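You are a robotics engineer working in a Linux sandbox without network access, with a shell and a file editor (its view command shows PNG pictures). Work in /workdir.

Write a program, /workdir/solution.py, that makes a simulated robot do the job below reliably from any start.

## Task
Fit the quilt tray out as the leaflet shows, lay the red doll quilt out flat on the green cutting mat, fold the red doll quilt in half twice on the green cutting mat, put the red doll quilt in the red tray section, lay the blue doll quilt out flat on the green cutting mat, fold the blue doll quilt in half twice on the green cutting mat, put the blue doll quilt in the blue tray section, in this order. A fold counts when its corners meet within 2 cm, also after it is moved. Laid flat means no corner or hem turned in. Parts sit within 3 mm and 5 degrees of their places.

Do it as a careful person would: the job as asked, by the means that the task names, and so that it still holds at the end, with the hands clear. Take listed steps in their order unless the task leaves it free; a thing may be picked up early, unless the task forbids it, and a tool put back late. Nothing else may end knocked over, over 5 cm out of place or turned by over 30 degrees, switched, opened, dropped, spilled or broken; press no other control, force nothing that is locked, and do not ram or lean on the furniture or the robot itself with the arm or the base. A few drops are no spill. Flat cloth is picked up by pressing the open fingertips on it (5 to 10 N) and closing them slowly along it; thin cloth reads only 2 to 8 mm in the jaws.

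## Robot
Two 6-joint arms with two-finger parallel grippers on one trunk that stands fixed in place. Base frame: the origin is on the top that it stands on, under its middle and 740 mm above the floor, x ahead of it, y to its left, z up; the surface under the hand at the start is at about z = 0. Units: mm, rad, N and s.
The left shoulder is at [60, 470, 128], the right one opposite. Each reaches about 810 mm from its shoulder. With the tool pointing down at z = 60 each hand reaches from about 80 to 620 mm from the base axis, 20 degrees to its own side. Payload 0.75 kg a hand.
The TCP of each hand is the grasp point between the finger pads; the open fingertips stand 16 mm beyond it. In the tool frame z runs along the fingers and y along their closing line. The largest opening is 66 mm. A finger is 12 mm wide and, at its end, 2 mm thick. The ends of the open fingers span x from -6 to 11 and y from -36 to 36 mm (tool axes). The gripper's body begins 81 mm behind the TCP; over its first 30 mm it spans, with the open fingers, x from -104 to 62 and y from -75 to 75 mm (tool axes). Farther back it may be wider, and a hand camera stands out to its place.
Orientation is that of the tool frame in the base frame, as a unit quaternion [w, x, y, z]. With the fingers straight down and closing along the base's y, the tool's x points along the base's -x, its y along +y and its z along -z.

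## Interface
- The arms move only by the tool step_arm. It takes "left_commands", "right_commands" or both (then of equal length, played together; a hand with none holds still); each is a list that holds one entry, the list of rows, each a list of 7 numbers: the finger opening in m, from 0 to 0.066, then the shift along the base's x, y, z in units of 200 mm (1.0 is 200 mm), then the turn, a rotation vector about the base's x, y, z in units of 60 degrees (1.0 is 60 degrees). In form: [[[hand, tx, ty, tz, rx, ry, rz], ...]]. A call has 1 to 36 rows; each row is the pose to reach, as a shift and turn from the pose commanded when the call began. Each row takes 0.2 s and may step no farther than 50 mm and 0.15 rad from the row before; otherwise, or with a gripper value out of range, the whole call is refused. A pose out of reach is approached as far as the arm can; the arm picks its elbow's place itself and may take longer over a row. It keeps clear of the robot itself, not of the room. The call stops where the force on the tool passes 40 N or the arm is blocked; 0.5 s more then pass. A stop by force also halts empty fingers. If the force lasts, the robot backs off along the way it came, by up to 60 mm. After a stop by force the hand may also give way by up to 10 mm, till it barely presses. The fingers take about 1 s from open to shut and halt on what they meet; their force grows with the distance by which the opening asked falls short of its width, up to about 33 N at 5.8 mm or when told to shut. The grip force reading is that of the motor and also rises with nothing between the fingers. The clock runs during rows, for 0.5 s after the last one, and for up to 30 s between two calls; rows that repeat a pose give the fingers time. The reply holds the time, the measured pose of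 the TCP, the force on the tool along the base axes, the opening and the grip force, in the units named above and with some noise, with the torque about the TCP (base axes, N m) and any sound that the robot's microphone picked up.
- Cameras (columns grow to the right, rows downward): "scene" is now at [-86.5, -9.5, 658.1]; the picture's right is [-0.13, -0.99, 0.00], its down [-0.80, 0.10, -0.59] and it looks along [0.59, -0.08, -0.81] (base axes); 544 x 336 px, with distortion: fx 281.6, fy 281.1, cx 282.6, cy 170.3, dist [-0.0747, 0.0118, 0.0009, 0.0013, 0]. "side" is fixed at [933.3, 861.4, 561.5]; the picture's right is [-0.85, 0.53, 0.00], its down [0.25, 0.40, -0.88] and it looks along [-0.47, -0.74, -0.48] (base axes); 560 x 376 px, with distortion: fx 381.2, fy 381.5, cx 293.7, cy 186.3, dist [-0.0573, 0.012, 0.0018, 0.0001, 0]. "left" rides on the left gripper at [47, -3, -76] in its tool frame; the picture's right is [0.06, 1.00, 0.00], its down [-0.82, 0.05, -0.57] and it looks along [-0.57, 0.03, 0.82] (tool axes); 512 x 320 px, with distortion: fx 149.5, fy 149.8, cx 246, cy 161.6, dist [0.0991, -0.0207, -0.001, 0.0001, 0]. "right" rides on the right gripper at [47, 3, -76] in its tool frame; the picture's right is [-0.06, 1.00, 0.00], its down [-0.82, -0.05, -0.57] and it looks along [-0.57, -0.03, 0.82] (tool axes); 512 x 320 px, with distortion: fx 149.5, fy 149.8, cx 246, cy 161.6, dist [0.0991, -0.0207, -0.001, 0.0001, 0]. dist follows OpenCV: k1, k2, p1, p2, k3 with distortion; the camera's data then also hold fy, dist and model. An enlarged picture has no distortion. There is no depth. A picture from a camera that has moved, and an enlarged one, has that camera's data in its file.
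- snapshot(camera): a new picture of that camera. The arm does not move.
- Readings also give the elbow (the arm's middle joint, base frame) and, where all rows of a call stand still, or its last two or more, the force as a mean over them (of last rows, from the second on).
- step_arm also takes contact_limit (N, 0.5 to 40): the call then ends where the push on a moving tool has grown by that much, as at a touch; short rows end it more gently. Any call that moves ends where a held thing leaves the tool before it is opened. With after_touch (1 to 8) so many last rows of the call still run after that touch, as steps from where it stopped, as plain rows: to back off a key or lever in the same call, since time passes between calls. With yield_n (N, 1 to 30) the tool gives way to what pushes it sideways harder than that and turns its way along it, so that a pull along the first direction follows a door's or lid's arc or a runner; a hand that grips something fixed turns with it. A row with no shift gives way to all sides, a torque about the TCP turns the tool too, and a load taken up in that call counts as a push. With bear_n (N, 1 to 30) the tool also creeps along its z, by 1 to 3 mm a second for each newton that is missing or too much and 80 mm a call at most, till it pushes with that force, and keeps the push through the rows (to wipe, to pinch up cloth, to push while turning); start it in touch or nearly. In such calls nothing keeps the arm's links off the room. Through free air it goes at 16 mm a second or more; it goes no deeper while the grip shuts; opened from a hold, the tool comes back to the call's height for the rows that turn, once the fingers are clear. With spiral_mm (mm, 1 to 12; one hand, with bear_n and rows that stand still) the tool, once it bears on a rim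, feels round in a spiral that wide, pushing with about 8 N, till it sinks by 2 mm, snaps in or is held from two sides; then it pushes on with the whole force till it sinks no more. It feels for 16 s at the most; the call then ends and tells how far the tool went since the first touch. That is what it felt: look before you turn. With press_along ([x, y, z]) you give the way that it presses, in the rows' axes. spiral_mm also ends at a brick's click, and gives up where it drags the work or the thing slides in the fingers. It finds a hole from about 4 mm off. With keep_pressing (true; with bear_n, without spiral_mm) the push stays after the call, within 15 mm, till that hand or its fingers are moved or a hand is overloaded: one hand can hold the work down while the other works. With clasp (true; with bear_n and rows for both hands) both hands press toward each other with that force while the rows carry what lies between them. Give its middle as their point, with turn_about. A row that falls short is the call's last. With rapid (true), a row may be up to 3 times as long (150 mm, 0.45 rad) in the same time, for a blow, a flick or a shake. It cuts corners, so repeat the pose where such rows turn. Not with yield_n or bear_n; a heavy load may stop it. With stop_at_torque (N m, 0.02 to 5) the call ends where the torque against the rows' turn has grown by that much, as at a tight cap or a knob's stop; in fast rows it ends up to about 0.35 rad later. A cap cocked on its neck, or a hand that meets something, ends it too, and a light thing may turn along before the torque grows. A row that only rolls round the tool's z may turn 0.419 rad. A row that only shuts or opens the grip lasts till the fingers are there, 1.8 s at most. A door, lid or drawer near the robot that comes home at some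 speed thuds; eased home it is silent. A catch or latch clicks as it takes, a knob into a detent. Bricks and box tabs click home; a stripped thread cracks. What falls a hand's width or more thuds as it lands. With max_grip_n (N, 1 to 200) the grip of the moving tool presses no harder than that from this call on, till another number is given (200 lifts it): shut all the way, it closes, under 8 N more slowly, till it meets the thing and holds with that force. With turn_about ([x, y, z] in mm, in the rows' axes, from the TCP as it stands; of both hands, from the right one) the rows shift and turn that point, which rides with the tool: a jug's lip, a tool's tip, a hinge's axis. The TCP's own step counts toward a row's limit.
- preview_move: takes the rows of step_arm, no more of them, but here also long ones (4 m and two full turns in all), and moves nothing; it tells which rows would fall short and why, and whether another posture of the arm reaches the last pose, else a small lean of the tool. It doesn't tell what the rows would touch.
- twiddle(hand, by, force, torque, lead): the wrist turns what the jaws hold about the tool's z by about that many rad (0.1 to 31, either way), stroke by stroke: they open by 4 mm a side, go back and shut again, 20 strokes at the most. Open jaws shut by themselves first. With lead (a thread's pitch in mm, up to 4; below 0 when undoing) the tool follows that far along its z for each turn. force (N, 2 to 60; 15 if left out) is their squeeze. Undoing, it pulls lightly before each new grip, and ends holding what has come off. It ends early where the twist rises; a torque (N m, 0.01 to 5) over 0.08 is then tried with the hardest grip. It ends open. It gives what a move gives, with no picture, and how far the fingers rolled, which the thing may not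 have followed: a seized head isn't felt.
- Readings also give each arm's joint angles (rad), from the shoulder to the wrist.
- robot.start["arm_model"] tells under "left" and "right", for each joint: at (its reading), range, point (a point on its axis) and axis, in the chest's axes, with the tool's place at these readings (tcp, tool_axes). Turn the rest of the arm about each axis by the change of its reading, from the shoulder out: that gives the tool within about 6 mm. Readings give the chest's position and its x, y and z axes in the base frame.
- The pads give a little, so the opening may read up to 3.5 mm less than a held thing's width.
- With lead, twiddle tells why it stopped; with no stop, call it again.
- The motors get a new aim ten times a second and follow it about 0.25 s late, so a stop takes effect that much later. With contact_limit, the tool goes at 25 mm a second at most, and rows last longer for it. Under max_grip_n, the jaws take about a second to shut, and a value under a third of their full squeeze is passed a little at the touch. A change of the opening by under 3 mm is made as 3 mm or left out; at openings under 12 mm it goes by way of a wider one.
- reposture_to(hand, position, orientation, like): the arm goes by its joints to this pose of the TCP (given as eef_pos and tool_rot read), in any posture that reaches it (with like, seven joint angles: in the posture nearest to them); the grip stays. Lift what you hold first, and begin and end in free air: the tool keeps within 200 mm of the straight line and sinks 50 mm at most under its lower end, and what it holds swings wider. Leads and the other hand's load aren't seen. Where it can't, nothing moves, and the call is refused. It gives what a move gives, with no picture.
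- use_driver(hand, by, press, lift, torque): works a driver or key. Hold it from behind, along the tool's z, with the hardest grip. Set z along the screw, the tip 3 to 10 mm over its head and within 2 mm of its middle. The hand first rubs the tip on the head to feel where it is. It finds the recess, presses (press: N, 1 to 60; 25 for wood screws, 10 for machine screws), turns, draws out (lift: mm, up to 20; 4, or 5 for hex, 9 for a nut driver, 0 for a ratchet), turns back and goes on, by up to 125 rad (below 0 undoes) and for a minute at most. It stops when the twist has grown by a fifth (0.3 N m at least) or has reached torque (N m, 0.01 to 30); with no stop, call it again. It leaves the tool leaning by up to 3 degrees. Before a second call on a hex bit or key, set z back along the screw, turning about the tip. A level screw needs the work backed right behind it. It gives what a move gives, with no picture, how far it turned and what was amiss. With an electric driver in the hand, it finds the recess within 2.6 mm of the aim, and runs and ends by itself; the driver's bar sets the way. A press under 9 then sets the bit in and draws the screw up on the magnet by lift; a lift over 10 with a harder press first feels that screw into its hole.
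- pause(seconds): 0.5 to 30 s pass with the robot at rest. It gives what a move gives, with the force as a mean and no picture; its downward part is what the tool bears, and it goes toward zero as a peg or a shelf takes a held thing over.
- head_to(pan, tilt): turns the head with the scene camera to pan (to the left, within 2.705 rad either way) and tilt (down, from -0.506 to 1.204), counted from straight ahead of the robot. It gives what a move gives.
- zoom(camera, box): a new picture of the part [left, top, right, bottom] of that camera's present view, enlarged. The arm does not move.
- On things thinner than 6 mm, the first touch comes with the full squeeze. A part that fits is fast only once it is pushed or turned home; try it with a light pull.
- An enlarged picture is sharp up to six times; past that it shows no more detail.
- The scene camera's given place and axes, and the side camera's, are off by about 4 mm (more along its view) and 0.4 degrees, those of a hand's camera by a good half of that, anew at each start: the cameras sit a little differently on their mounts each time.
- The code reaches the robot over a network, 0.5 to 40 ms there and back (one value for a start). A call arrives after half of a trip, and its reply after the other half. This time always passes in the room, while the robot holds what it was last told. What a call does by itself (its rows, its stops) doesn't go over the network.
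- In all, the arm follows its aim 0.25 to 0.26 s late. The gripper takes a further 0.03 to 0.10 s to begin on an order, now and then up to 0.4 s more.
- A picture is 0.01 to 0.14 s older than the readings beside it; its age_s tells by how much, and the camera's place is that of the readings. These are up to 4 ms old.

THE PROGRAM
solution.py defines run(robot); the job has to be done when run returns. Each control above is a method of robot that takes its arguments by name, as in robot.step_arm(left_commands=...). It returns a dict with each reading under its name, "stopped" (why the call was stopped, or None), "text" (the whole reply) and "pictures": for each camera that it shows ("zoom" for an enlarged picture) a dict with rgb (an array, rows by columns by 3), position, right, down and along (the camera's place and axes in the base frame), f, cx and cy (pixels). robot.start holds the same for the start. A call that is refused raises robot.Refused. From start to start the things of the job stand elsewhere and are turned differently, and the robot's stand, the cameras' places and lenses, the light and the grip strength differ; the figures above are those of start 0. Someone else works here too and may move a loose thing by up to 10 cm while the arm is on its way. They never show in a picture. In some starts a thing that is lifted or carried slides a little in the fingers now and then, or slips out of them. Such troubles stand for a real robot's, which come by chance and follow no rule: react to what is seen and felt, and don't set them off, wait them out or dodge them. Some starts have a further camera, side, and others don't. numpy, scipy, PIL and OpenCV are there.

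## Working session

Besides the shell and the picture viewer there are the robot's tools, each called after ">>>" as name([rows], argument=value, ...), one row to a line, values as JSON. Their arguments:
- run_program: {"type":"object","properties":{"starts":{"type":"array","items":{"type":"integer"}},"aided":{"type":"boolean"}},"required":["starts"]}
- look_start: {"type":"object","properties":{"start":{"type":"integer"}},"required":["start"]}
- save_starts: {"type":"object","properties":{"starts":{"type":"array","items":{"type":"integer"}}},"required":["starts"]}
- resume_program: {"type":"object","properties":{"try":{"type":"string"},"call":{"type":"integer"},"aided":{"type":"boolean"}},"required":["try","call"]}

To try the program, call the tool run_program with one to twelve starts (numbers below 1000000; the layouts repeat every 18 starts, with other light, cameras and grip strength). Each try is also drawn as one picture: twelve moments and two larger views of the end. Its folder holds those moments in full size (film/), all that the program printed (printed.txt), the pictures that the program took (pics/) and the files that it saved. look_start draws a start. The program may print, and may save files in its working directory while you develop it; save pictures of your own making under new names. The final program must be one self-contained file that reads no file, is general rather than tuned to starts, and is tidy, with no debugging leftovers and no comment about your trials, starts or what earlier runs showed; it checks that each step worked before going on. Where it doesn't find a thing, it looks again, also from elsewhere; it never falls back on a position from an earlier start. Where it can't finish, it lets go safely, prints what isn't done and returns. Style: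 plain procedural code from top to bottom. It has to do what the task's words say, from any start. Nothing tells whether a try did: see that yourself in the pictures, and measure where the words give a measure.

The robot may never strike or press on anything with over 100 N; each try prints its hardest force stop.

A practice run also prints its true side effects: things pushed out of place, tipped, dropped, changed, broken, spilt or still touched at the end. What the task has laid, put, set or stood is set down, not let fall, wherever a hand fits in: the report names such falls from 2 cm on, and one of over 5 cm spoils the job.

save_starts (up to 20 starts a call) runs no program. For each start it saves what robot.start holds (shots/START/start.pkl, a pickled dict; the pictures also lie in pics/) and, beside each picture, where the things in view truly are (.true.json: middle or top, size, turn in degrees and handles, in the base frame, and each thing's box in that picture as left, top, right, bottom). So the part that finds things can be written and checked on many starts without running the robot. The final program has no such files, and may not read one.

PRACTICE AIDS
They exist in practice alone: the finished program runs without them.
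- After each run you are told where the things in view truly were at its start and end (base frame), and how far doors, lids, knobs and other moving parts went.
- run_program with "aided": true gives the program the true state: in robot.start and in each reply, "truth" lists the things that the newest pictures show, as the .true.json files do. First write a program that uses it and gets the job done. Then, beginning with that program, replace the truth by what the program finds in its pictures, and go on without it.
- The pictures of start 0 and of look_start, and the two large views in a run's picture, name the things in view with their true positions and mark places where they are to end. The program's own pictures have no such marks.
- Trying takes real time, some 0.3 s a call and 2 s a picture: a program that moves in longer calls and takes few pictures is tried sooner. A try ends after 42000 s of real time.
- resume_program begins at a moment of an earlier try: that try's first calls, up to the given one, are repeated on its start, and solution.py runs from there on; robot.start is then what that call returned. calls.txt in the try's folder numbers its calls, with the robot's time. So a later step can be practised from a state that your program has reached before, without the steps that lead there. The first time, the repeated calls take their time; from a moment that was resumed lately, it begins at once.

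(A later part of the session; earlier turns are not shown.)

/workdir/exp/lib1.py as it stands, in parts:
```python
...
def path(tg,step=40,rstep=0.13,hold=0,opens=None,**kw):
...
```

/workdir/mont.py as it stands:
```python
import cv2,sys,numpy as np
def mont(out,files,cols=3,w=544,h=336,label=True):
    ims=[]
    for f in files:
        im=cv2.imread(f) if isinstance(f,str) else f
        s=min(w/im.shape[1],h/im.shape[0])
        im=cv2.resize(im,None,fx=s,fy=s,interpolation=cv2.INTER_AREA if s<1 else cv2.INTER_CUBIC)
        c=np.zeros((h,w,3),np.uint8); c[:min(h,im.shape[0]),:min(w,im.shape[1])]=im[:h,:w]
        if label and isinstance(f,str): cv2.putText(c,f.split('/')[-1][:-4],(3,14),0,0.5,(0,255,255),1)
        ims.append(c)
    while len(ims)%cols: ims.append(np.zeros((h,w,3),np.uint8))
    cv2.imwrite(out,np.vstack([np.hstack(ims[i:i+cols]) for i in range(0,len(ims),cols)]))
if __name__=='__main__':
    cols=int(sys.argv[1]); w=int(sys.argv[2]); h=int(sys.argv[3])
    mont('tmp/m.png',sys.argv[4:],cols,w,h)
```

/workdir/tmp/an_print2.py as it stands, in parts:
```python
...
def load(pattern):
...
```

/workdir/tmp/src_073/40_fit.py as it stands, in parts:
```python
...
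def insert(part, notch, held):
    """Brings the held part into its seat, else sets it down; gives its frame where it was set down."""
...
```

View /workdir/tmp/m.png

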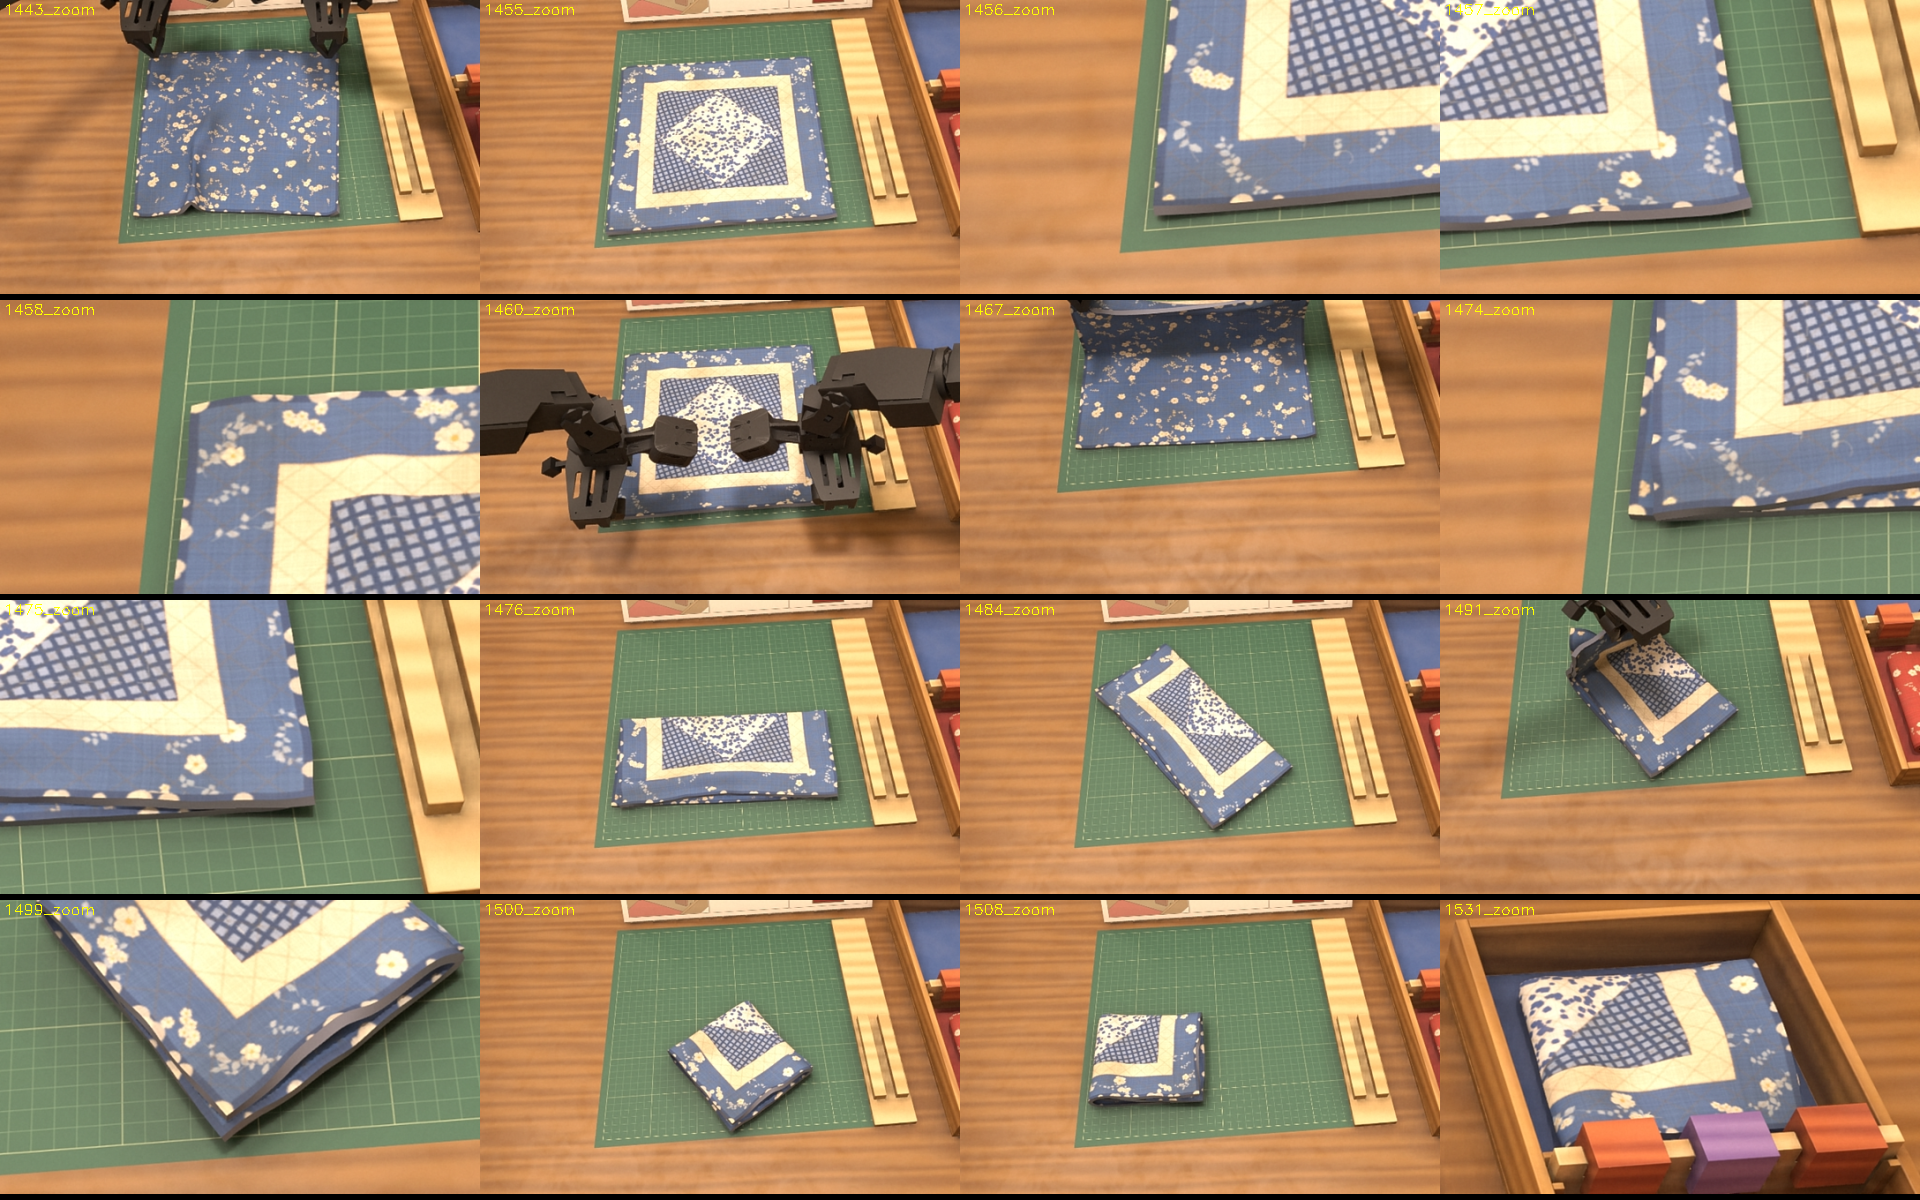

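```bash
cd /workdir; P=runs/073_start109/pics; python3 mont.py 3 640 400 $(for n in 1508 1510 1522 1524 1529 1531; do echo $P/${n}_zoom.png; done); ls runs/073_start109/film
```

```text
00_0s.png
01_68s.png
02_152s.png
03_241s.png
04_471s.png
05_728s.png
06_1003s.png
07_1377s.png
08_1890s.png
09_2209s.png
10_2577s.png
11_2933s.png
```

View /workdir/tmp/m.png

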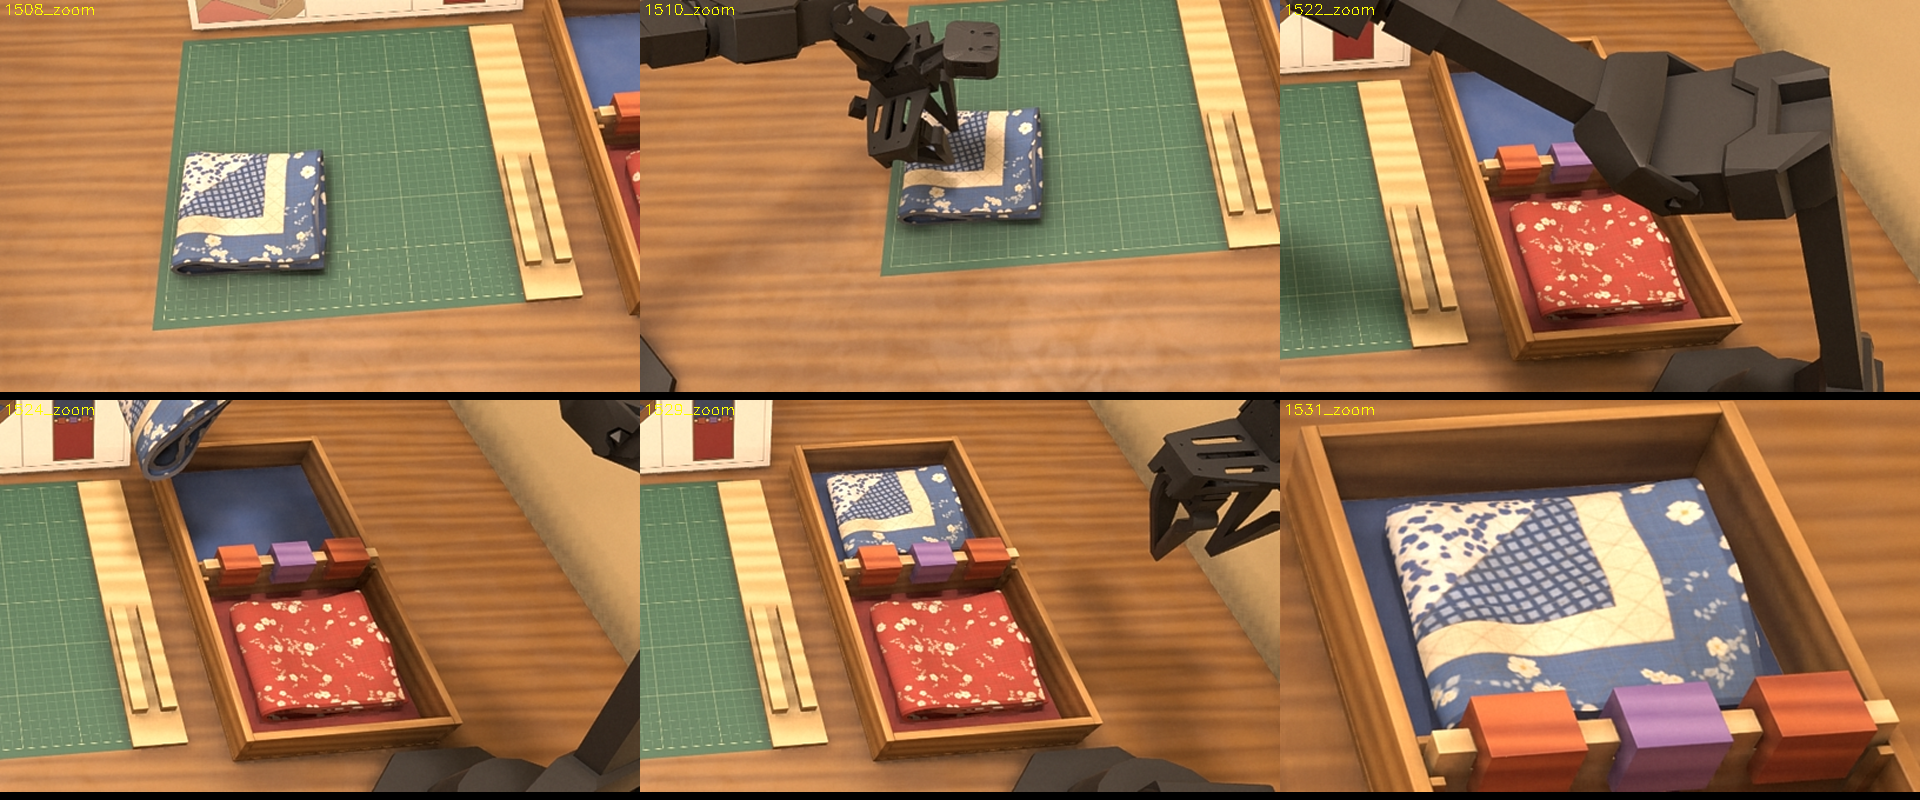

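```bash
cd /workdir; cat tmp/seq.py
```

```text
# the course of a run from its pictures: l = look, P = flat (3 prints), 1 = first fold measured, 2 = second fold measured, T = tray
import sys; sys.path.insert(0,'/workdir'); sys.path.insert(0,'/workdir/tmp')
import glob,json,os,re
from collections import Counter
num=lambda f:int(os.path.basename(f).split('_')[0])
for run in sorted(glob.glob(sys.argv[1])):
    F=sorted(glob.glob(run+'/pics/*.png'),key=num); last=max(num(f) for f in F if 'right' in f)
    Z=[f for f in F if 'zoom' in f and num(f)>last]; J={f:json.load(open(f[:-4]+'.json')) for f in Z}
    Z=[f for f in Z if J[f]['position'][0]<200]
    key=lambda f:(round(J[f]['f']),round(J[f]['cx']),round(J[f]['cy']))
    look=Counter(key(f) for f in Z).most_common(1)[0][0]
    s=''
    for f in Z:
        k=key(f)
        if k==look: s+='l'
        elif k[0]>1.9*look[0] and s: s+='t' if k[1]<-100 and k[2]>-300 else 'z'
        elif s: s+='.'
    s=s.replace('.','').replace('zzzzz','P1').replace('zzz','P').replace('z','2').replace('tt','T ')
    print(run[5:],open(run+'/calls.txt').read().split('\n')[-2].split()[1],re.sub('l+',lambda m:'%s'%('·'*len(m.group())),s))
```

```bash
cd /workdir; python3 - <<'EOF'
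import glob,cv2
from mont import mont
ims=[]
for r in sorted(glob.glob('runs/073_*')):
    f=sorted(glob.glob(r+'/film/11_*'))[0]; im=cv2.imread(f); h,w=im.shape[:2]
    im=cv2.resize(im[int(.1*h):int(.85*h),int(.25*w):],None,fx=1.5,fy=1.5,interpolation=cv2.INTER_CUBIC)
    cv2.putText(im,r[-3:],(4,24),0,0.8,(0,255,255),2); ims.append(im)
mont('tmp/ends.png',ims,4,480,300)
EOF
```

```text
(no output)
```

View /workdir/tmp/ends.png

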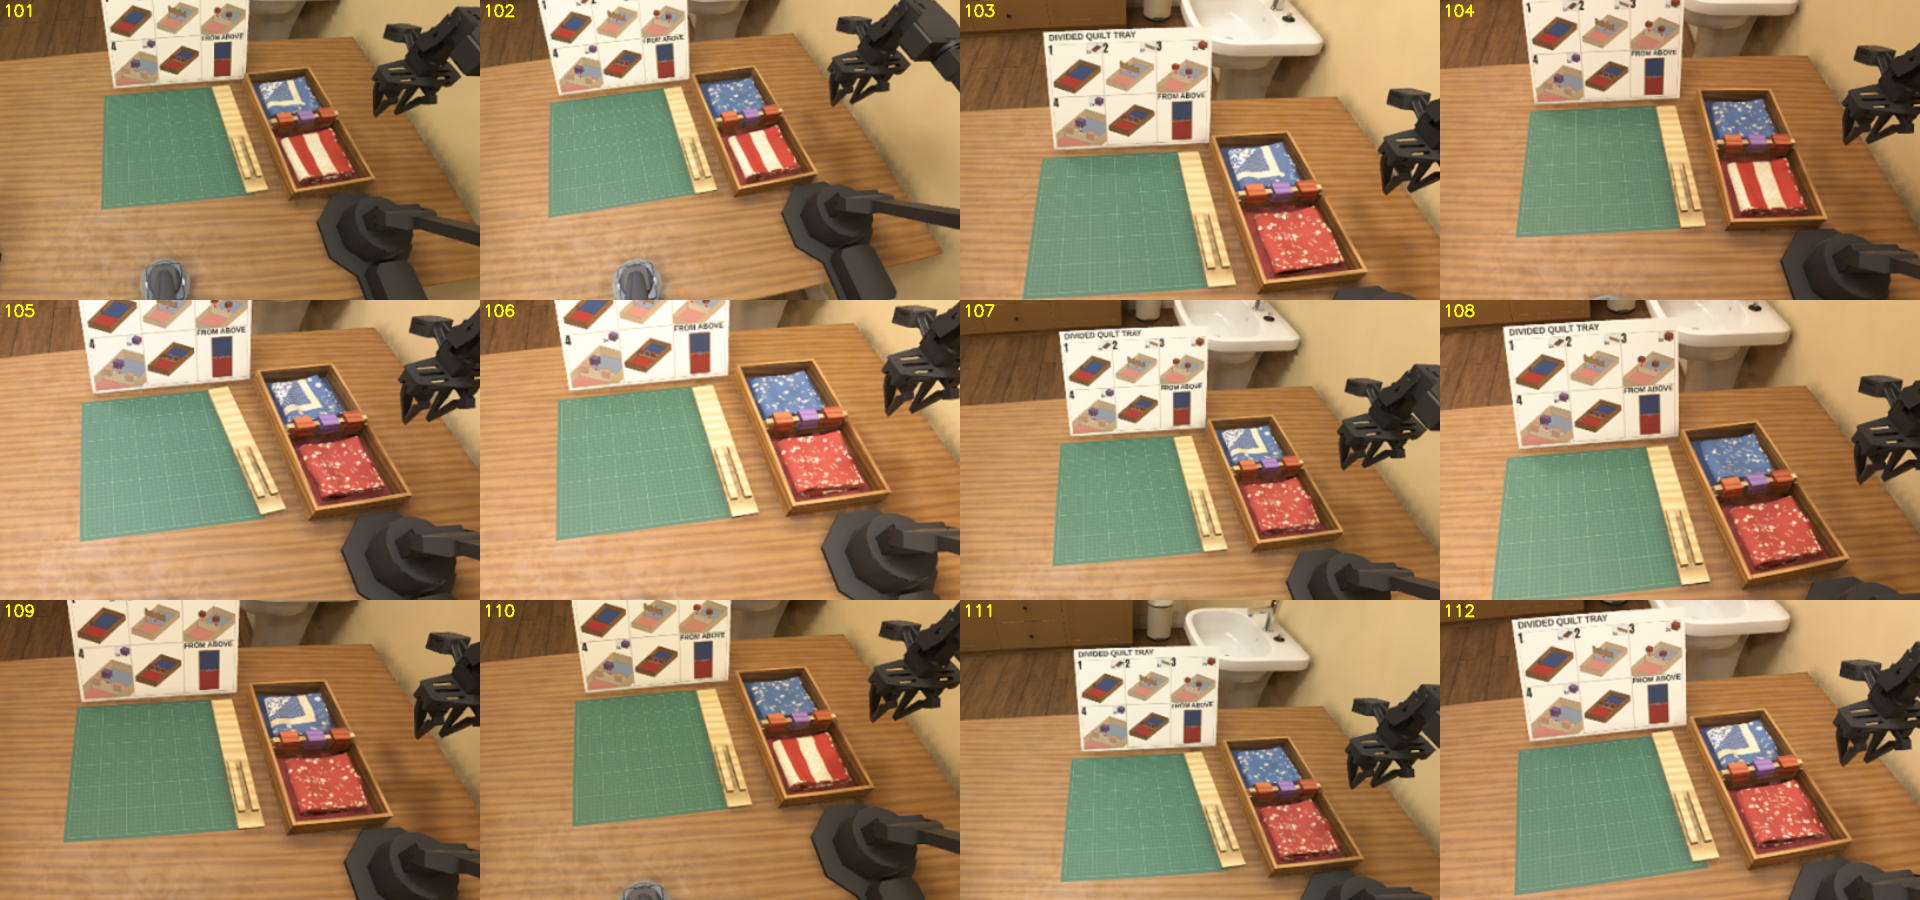

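```bash
cd /workdir; cat > tmp/flats.py <<'EOF'
import sys; sys.path.insert(0,'/workdir')
import glob,json,os,re,cv2
from collections import Counter
from mont import mont
num=lambda f:int(os.path.basename(f).split('_')[0])
ims=[];rej=[]
for run in sorted(glob.glob(sys.argv[1])):
    F=sorted(glob.glob(run+'/pics/*.png'),key=num); last=max(num(f) for f in F if 'right' in f)
    Z=[f for f in F if 'zoom' in f and num(f)>last]; J={f:json.load(open(f[:-4]+'.json')) for f in Z}
    Z=[f for f in Z if J[f]['position'][0]<200]
    key=lambda f:(round(J[f]['f']),round(J[f]['cx']),round(J[f]['cy']))
    look=Counter(key(f) for f in Z).most_common(1)[0][0]
    s='';fs=[]
    for f in Z:
        k=key(f)
        if k==look: s+='l'; fs.append(f)
        elif k[0]>1.9*look[0] and s: s+='t' if k[1]<-100 and k[2]>-300 else 'z'; fs.append(f)
    for m in re.finditer('tt',s):
        i=s.rfind('lzzzzz',0,m.start()); im=cv2.imread(fs[i]); h,w=im.shape[:2]
        im=im[:,int(.15*w):int(.9*w)].copy(); cv2.putText(im,'%s %d'%(run[-3:],num(fs[i])),(4,22),0,0.7,(0,255,255),2); ims.append(im)
    for m in re.finditer('(?<!t)t(?!t)',s):
        j=Z.index(fs[m.start()]); rej+=Z[j-2:j+4]
mont('tmp/flats.png',ims,6,330,272)
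mont('tmp/rej.png',rej,6,330,210)
EOF
python3 tmp/flats.py 'runs/073_*'
```

```text
(no output)
```

View /workdir/tmp/flats.png

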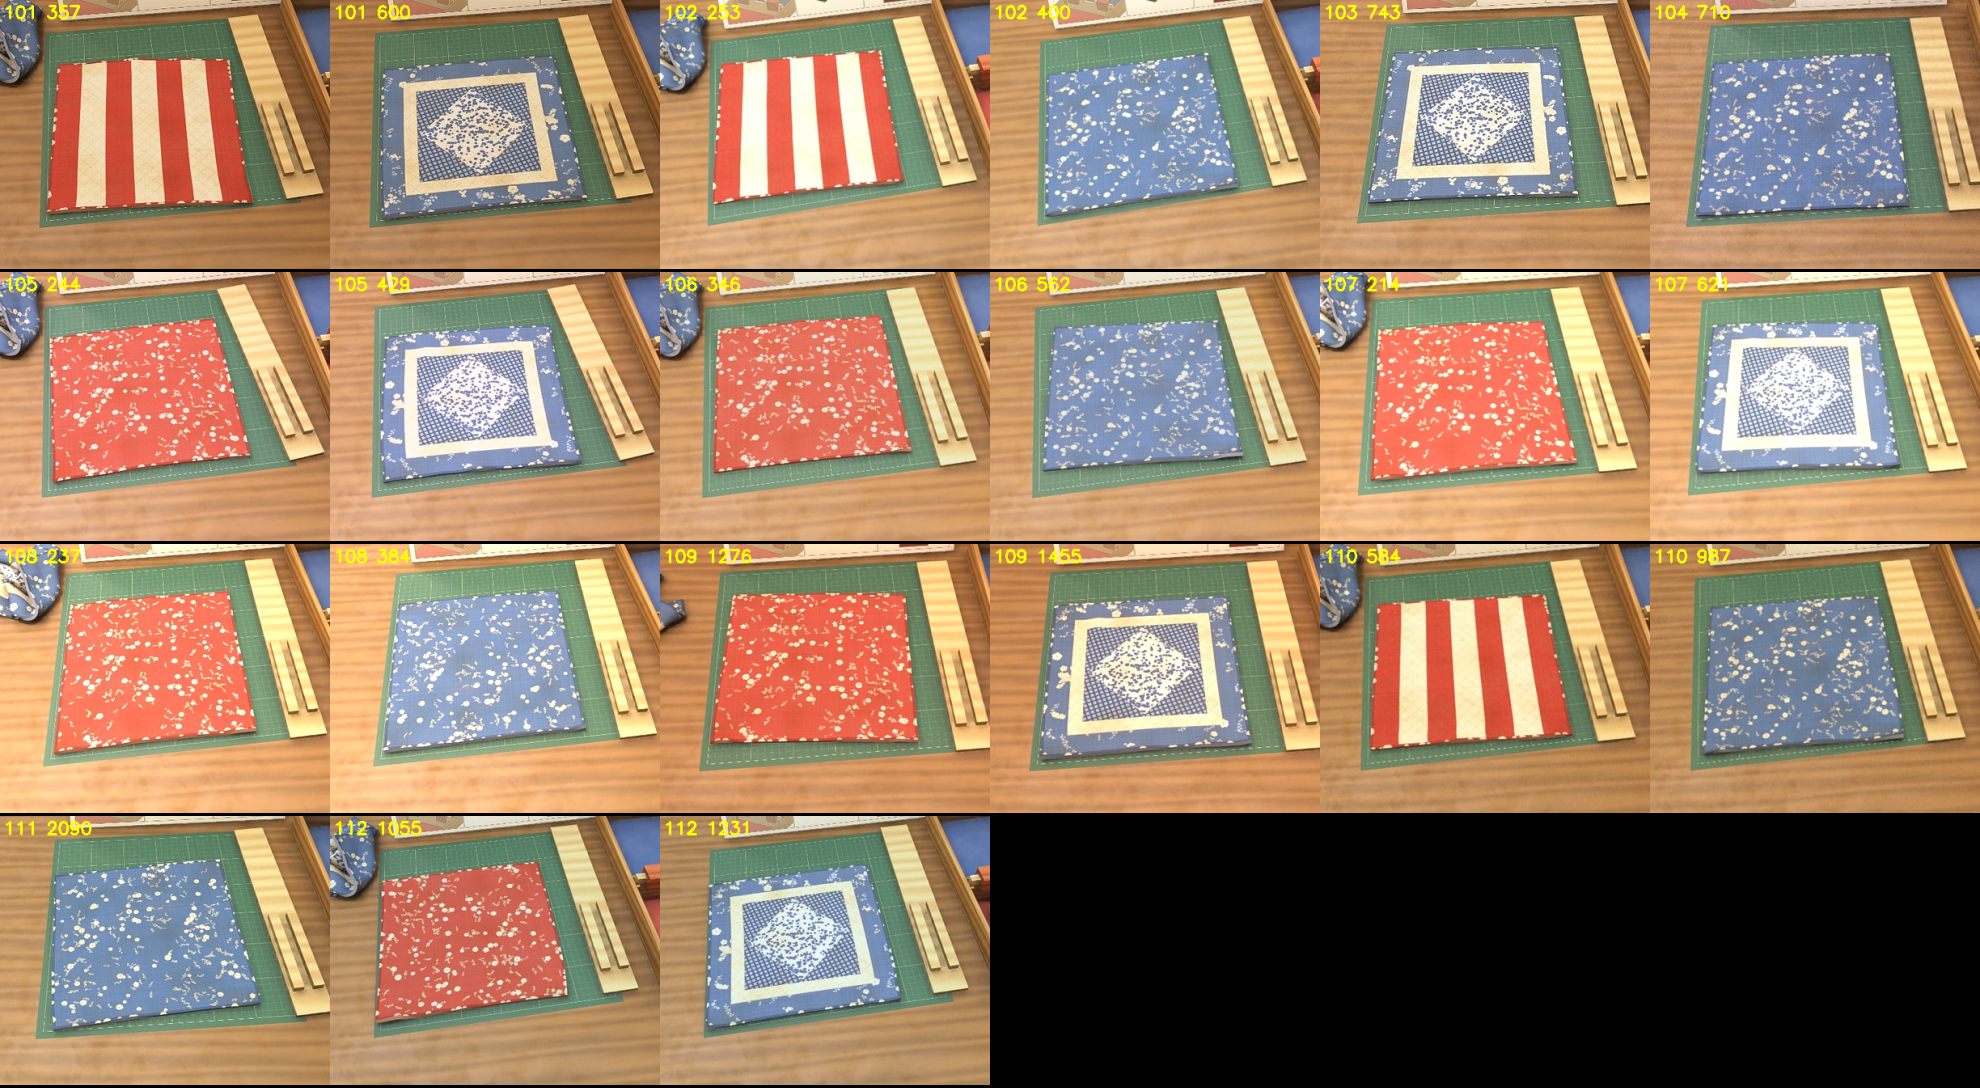

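View /workdir/tmp/rej.png

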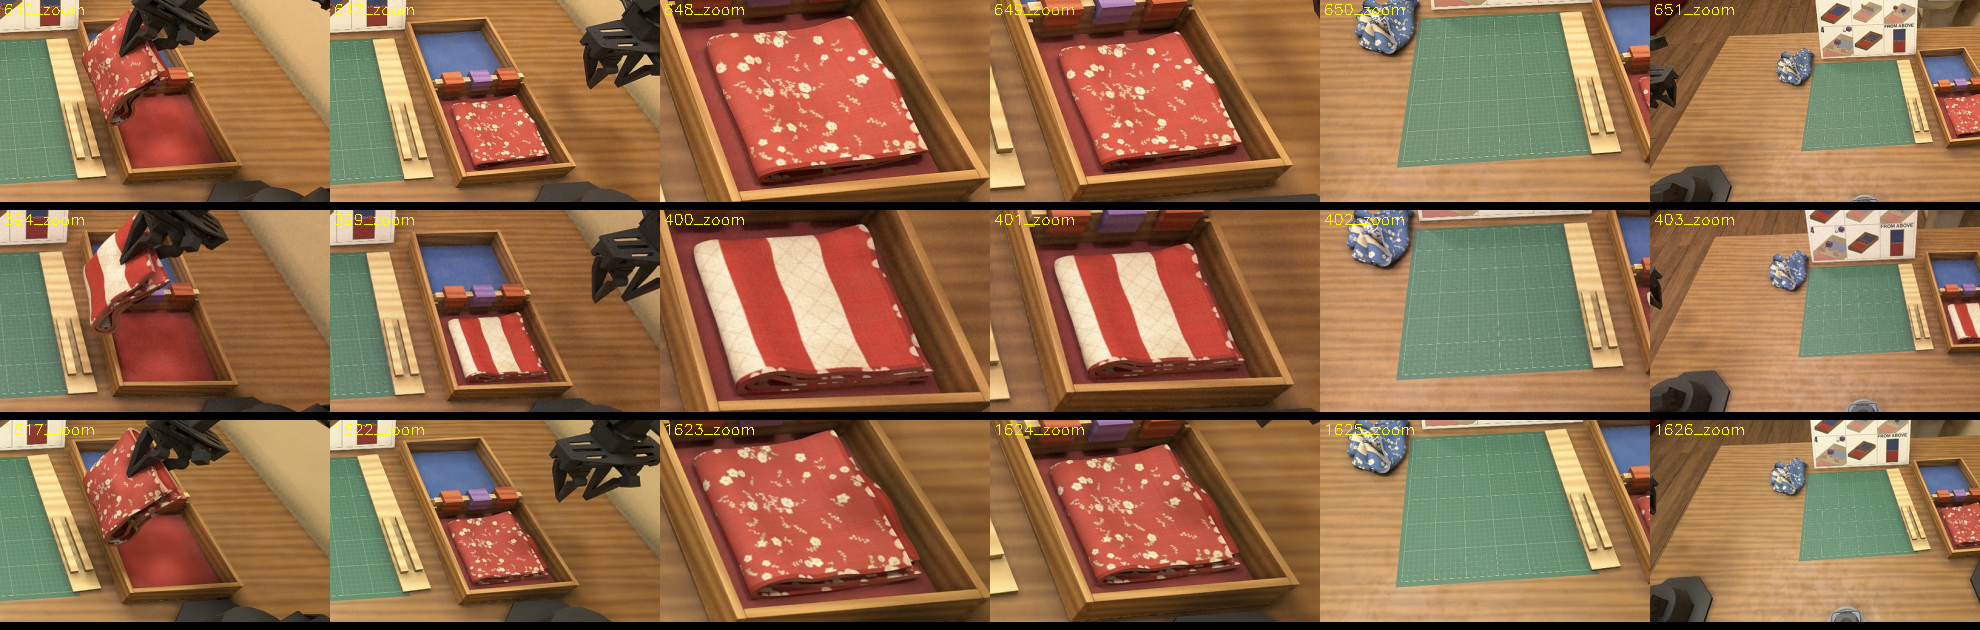

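```bash
cd /workdir; sed -i "s/re.finditer('tt',s)/re.finditer('(?<!t)t(?!t)',s)/" tmp/flats.py; python3 tmp/flats.py 'runs/073_*'; cmp solution.py runs/073_start112/solution.py && cmp solution.py tmp/final_073.py && echo same; grep -n '#' solution.py | cut -c1-150; grep -n -i 'truth\|trial\|debug\|earlier\|imwrite\|np.save\|np.load\|print(' solution.py | grep -v '_print('
```

```text
same
29:# Tones against the mat's, and their spread.
41:# ---------------------------------------------------------------- geometry
81:# ---------------------------------------------------------------- arms
301:# ---------------------------------------------------------------- cameras
398:# ---------------------------------------------------------------- calibration on the mat's grid
575:# ---------------------------------------------------------------- finding the rigid things
576:# A thing's frame is a 4 x 4 matrix with its origin under its middle and its first axis along it.
794:# ---------------------------------------------------------------- fitting out the tray
797:# width: between the fingers; tips: the fingertips' height on the part; lip: the height of the edges that enter first;
798:# entry: how high over its seat it is lined up; rim: how high it rests if it misses; tilt: its tilt as it enters;
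799:# short: how far beside its seat it waits while the hand's camera looks at that.
1111:# ---------------------------------------------------------------- seeing the quilts
1318:# ---------------------------------------------------------------- holding cloth
1467:# ---------------------------------------------------------------- laying a quilt out flat
1718:# ---------------------------------------------------------------- folding
1721:# The fingers stop so far short of the lower hem, since the cloth that they hold unrolls when they let go.
1723:# The upper layer ends up inside the second fold and creeps out at both ends, so it is laid to the right.
1725:# How far the upper left, upper right and topmost corner creep till the quilt lies in the tray.
1727:# The way over of the strip's end: share of the way, and height as a share of it.
1729:# Where on the mat a quilt of two and of four layers is worked on, and the bearing of its far end there.
1902:# ---------------------------------------------------------------- putting a quilt away
1906:# The way in over the tray's left wall: distance from the tray's middle line, height and lean.
2001:# ---------------------------------------------------------------- the job
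2032:        print(f"Stopped: {trouble}. Not done: {'; '.join(to_do)}.")
2035:        print("The tray is fitted out, and both quilts lie folded in their sections.")
```

View /workdir/tmp/flats.png

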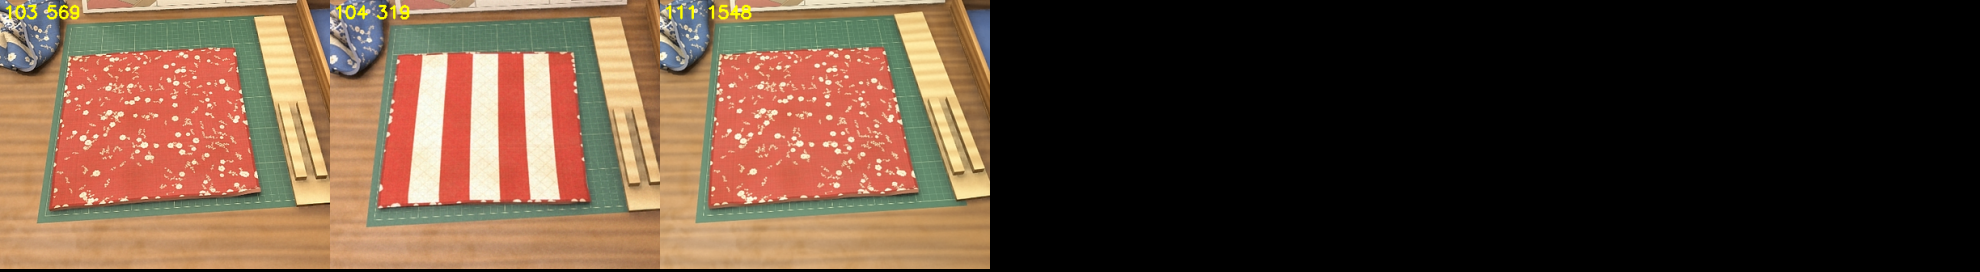

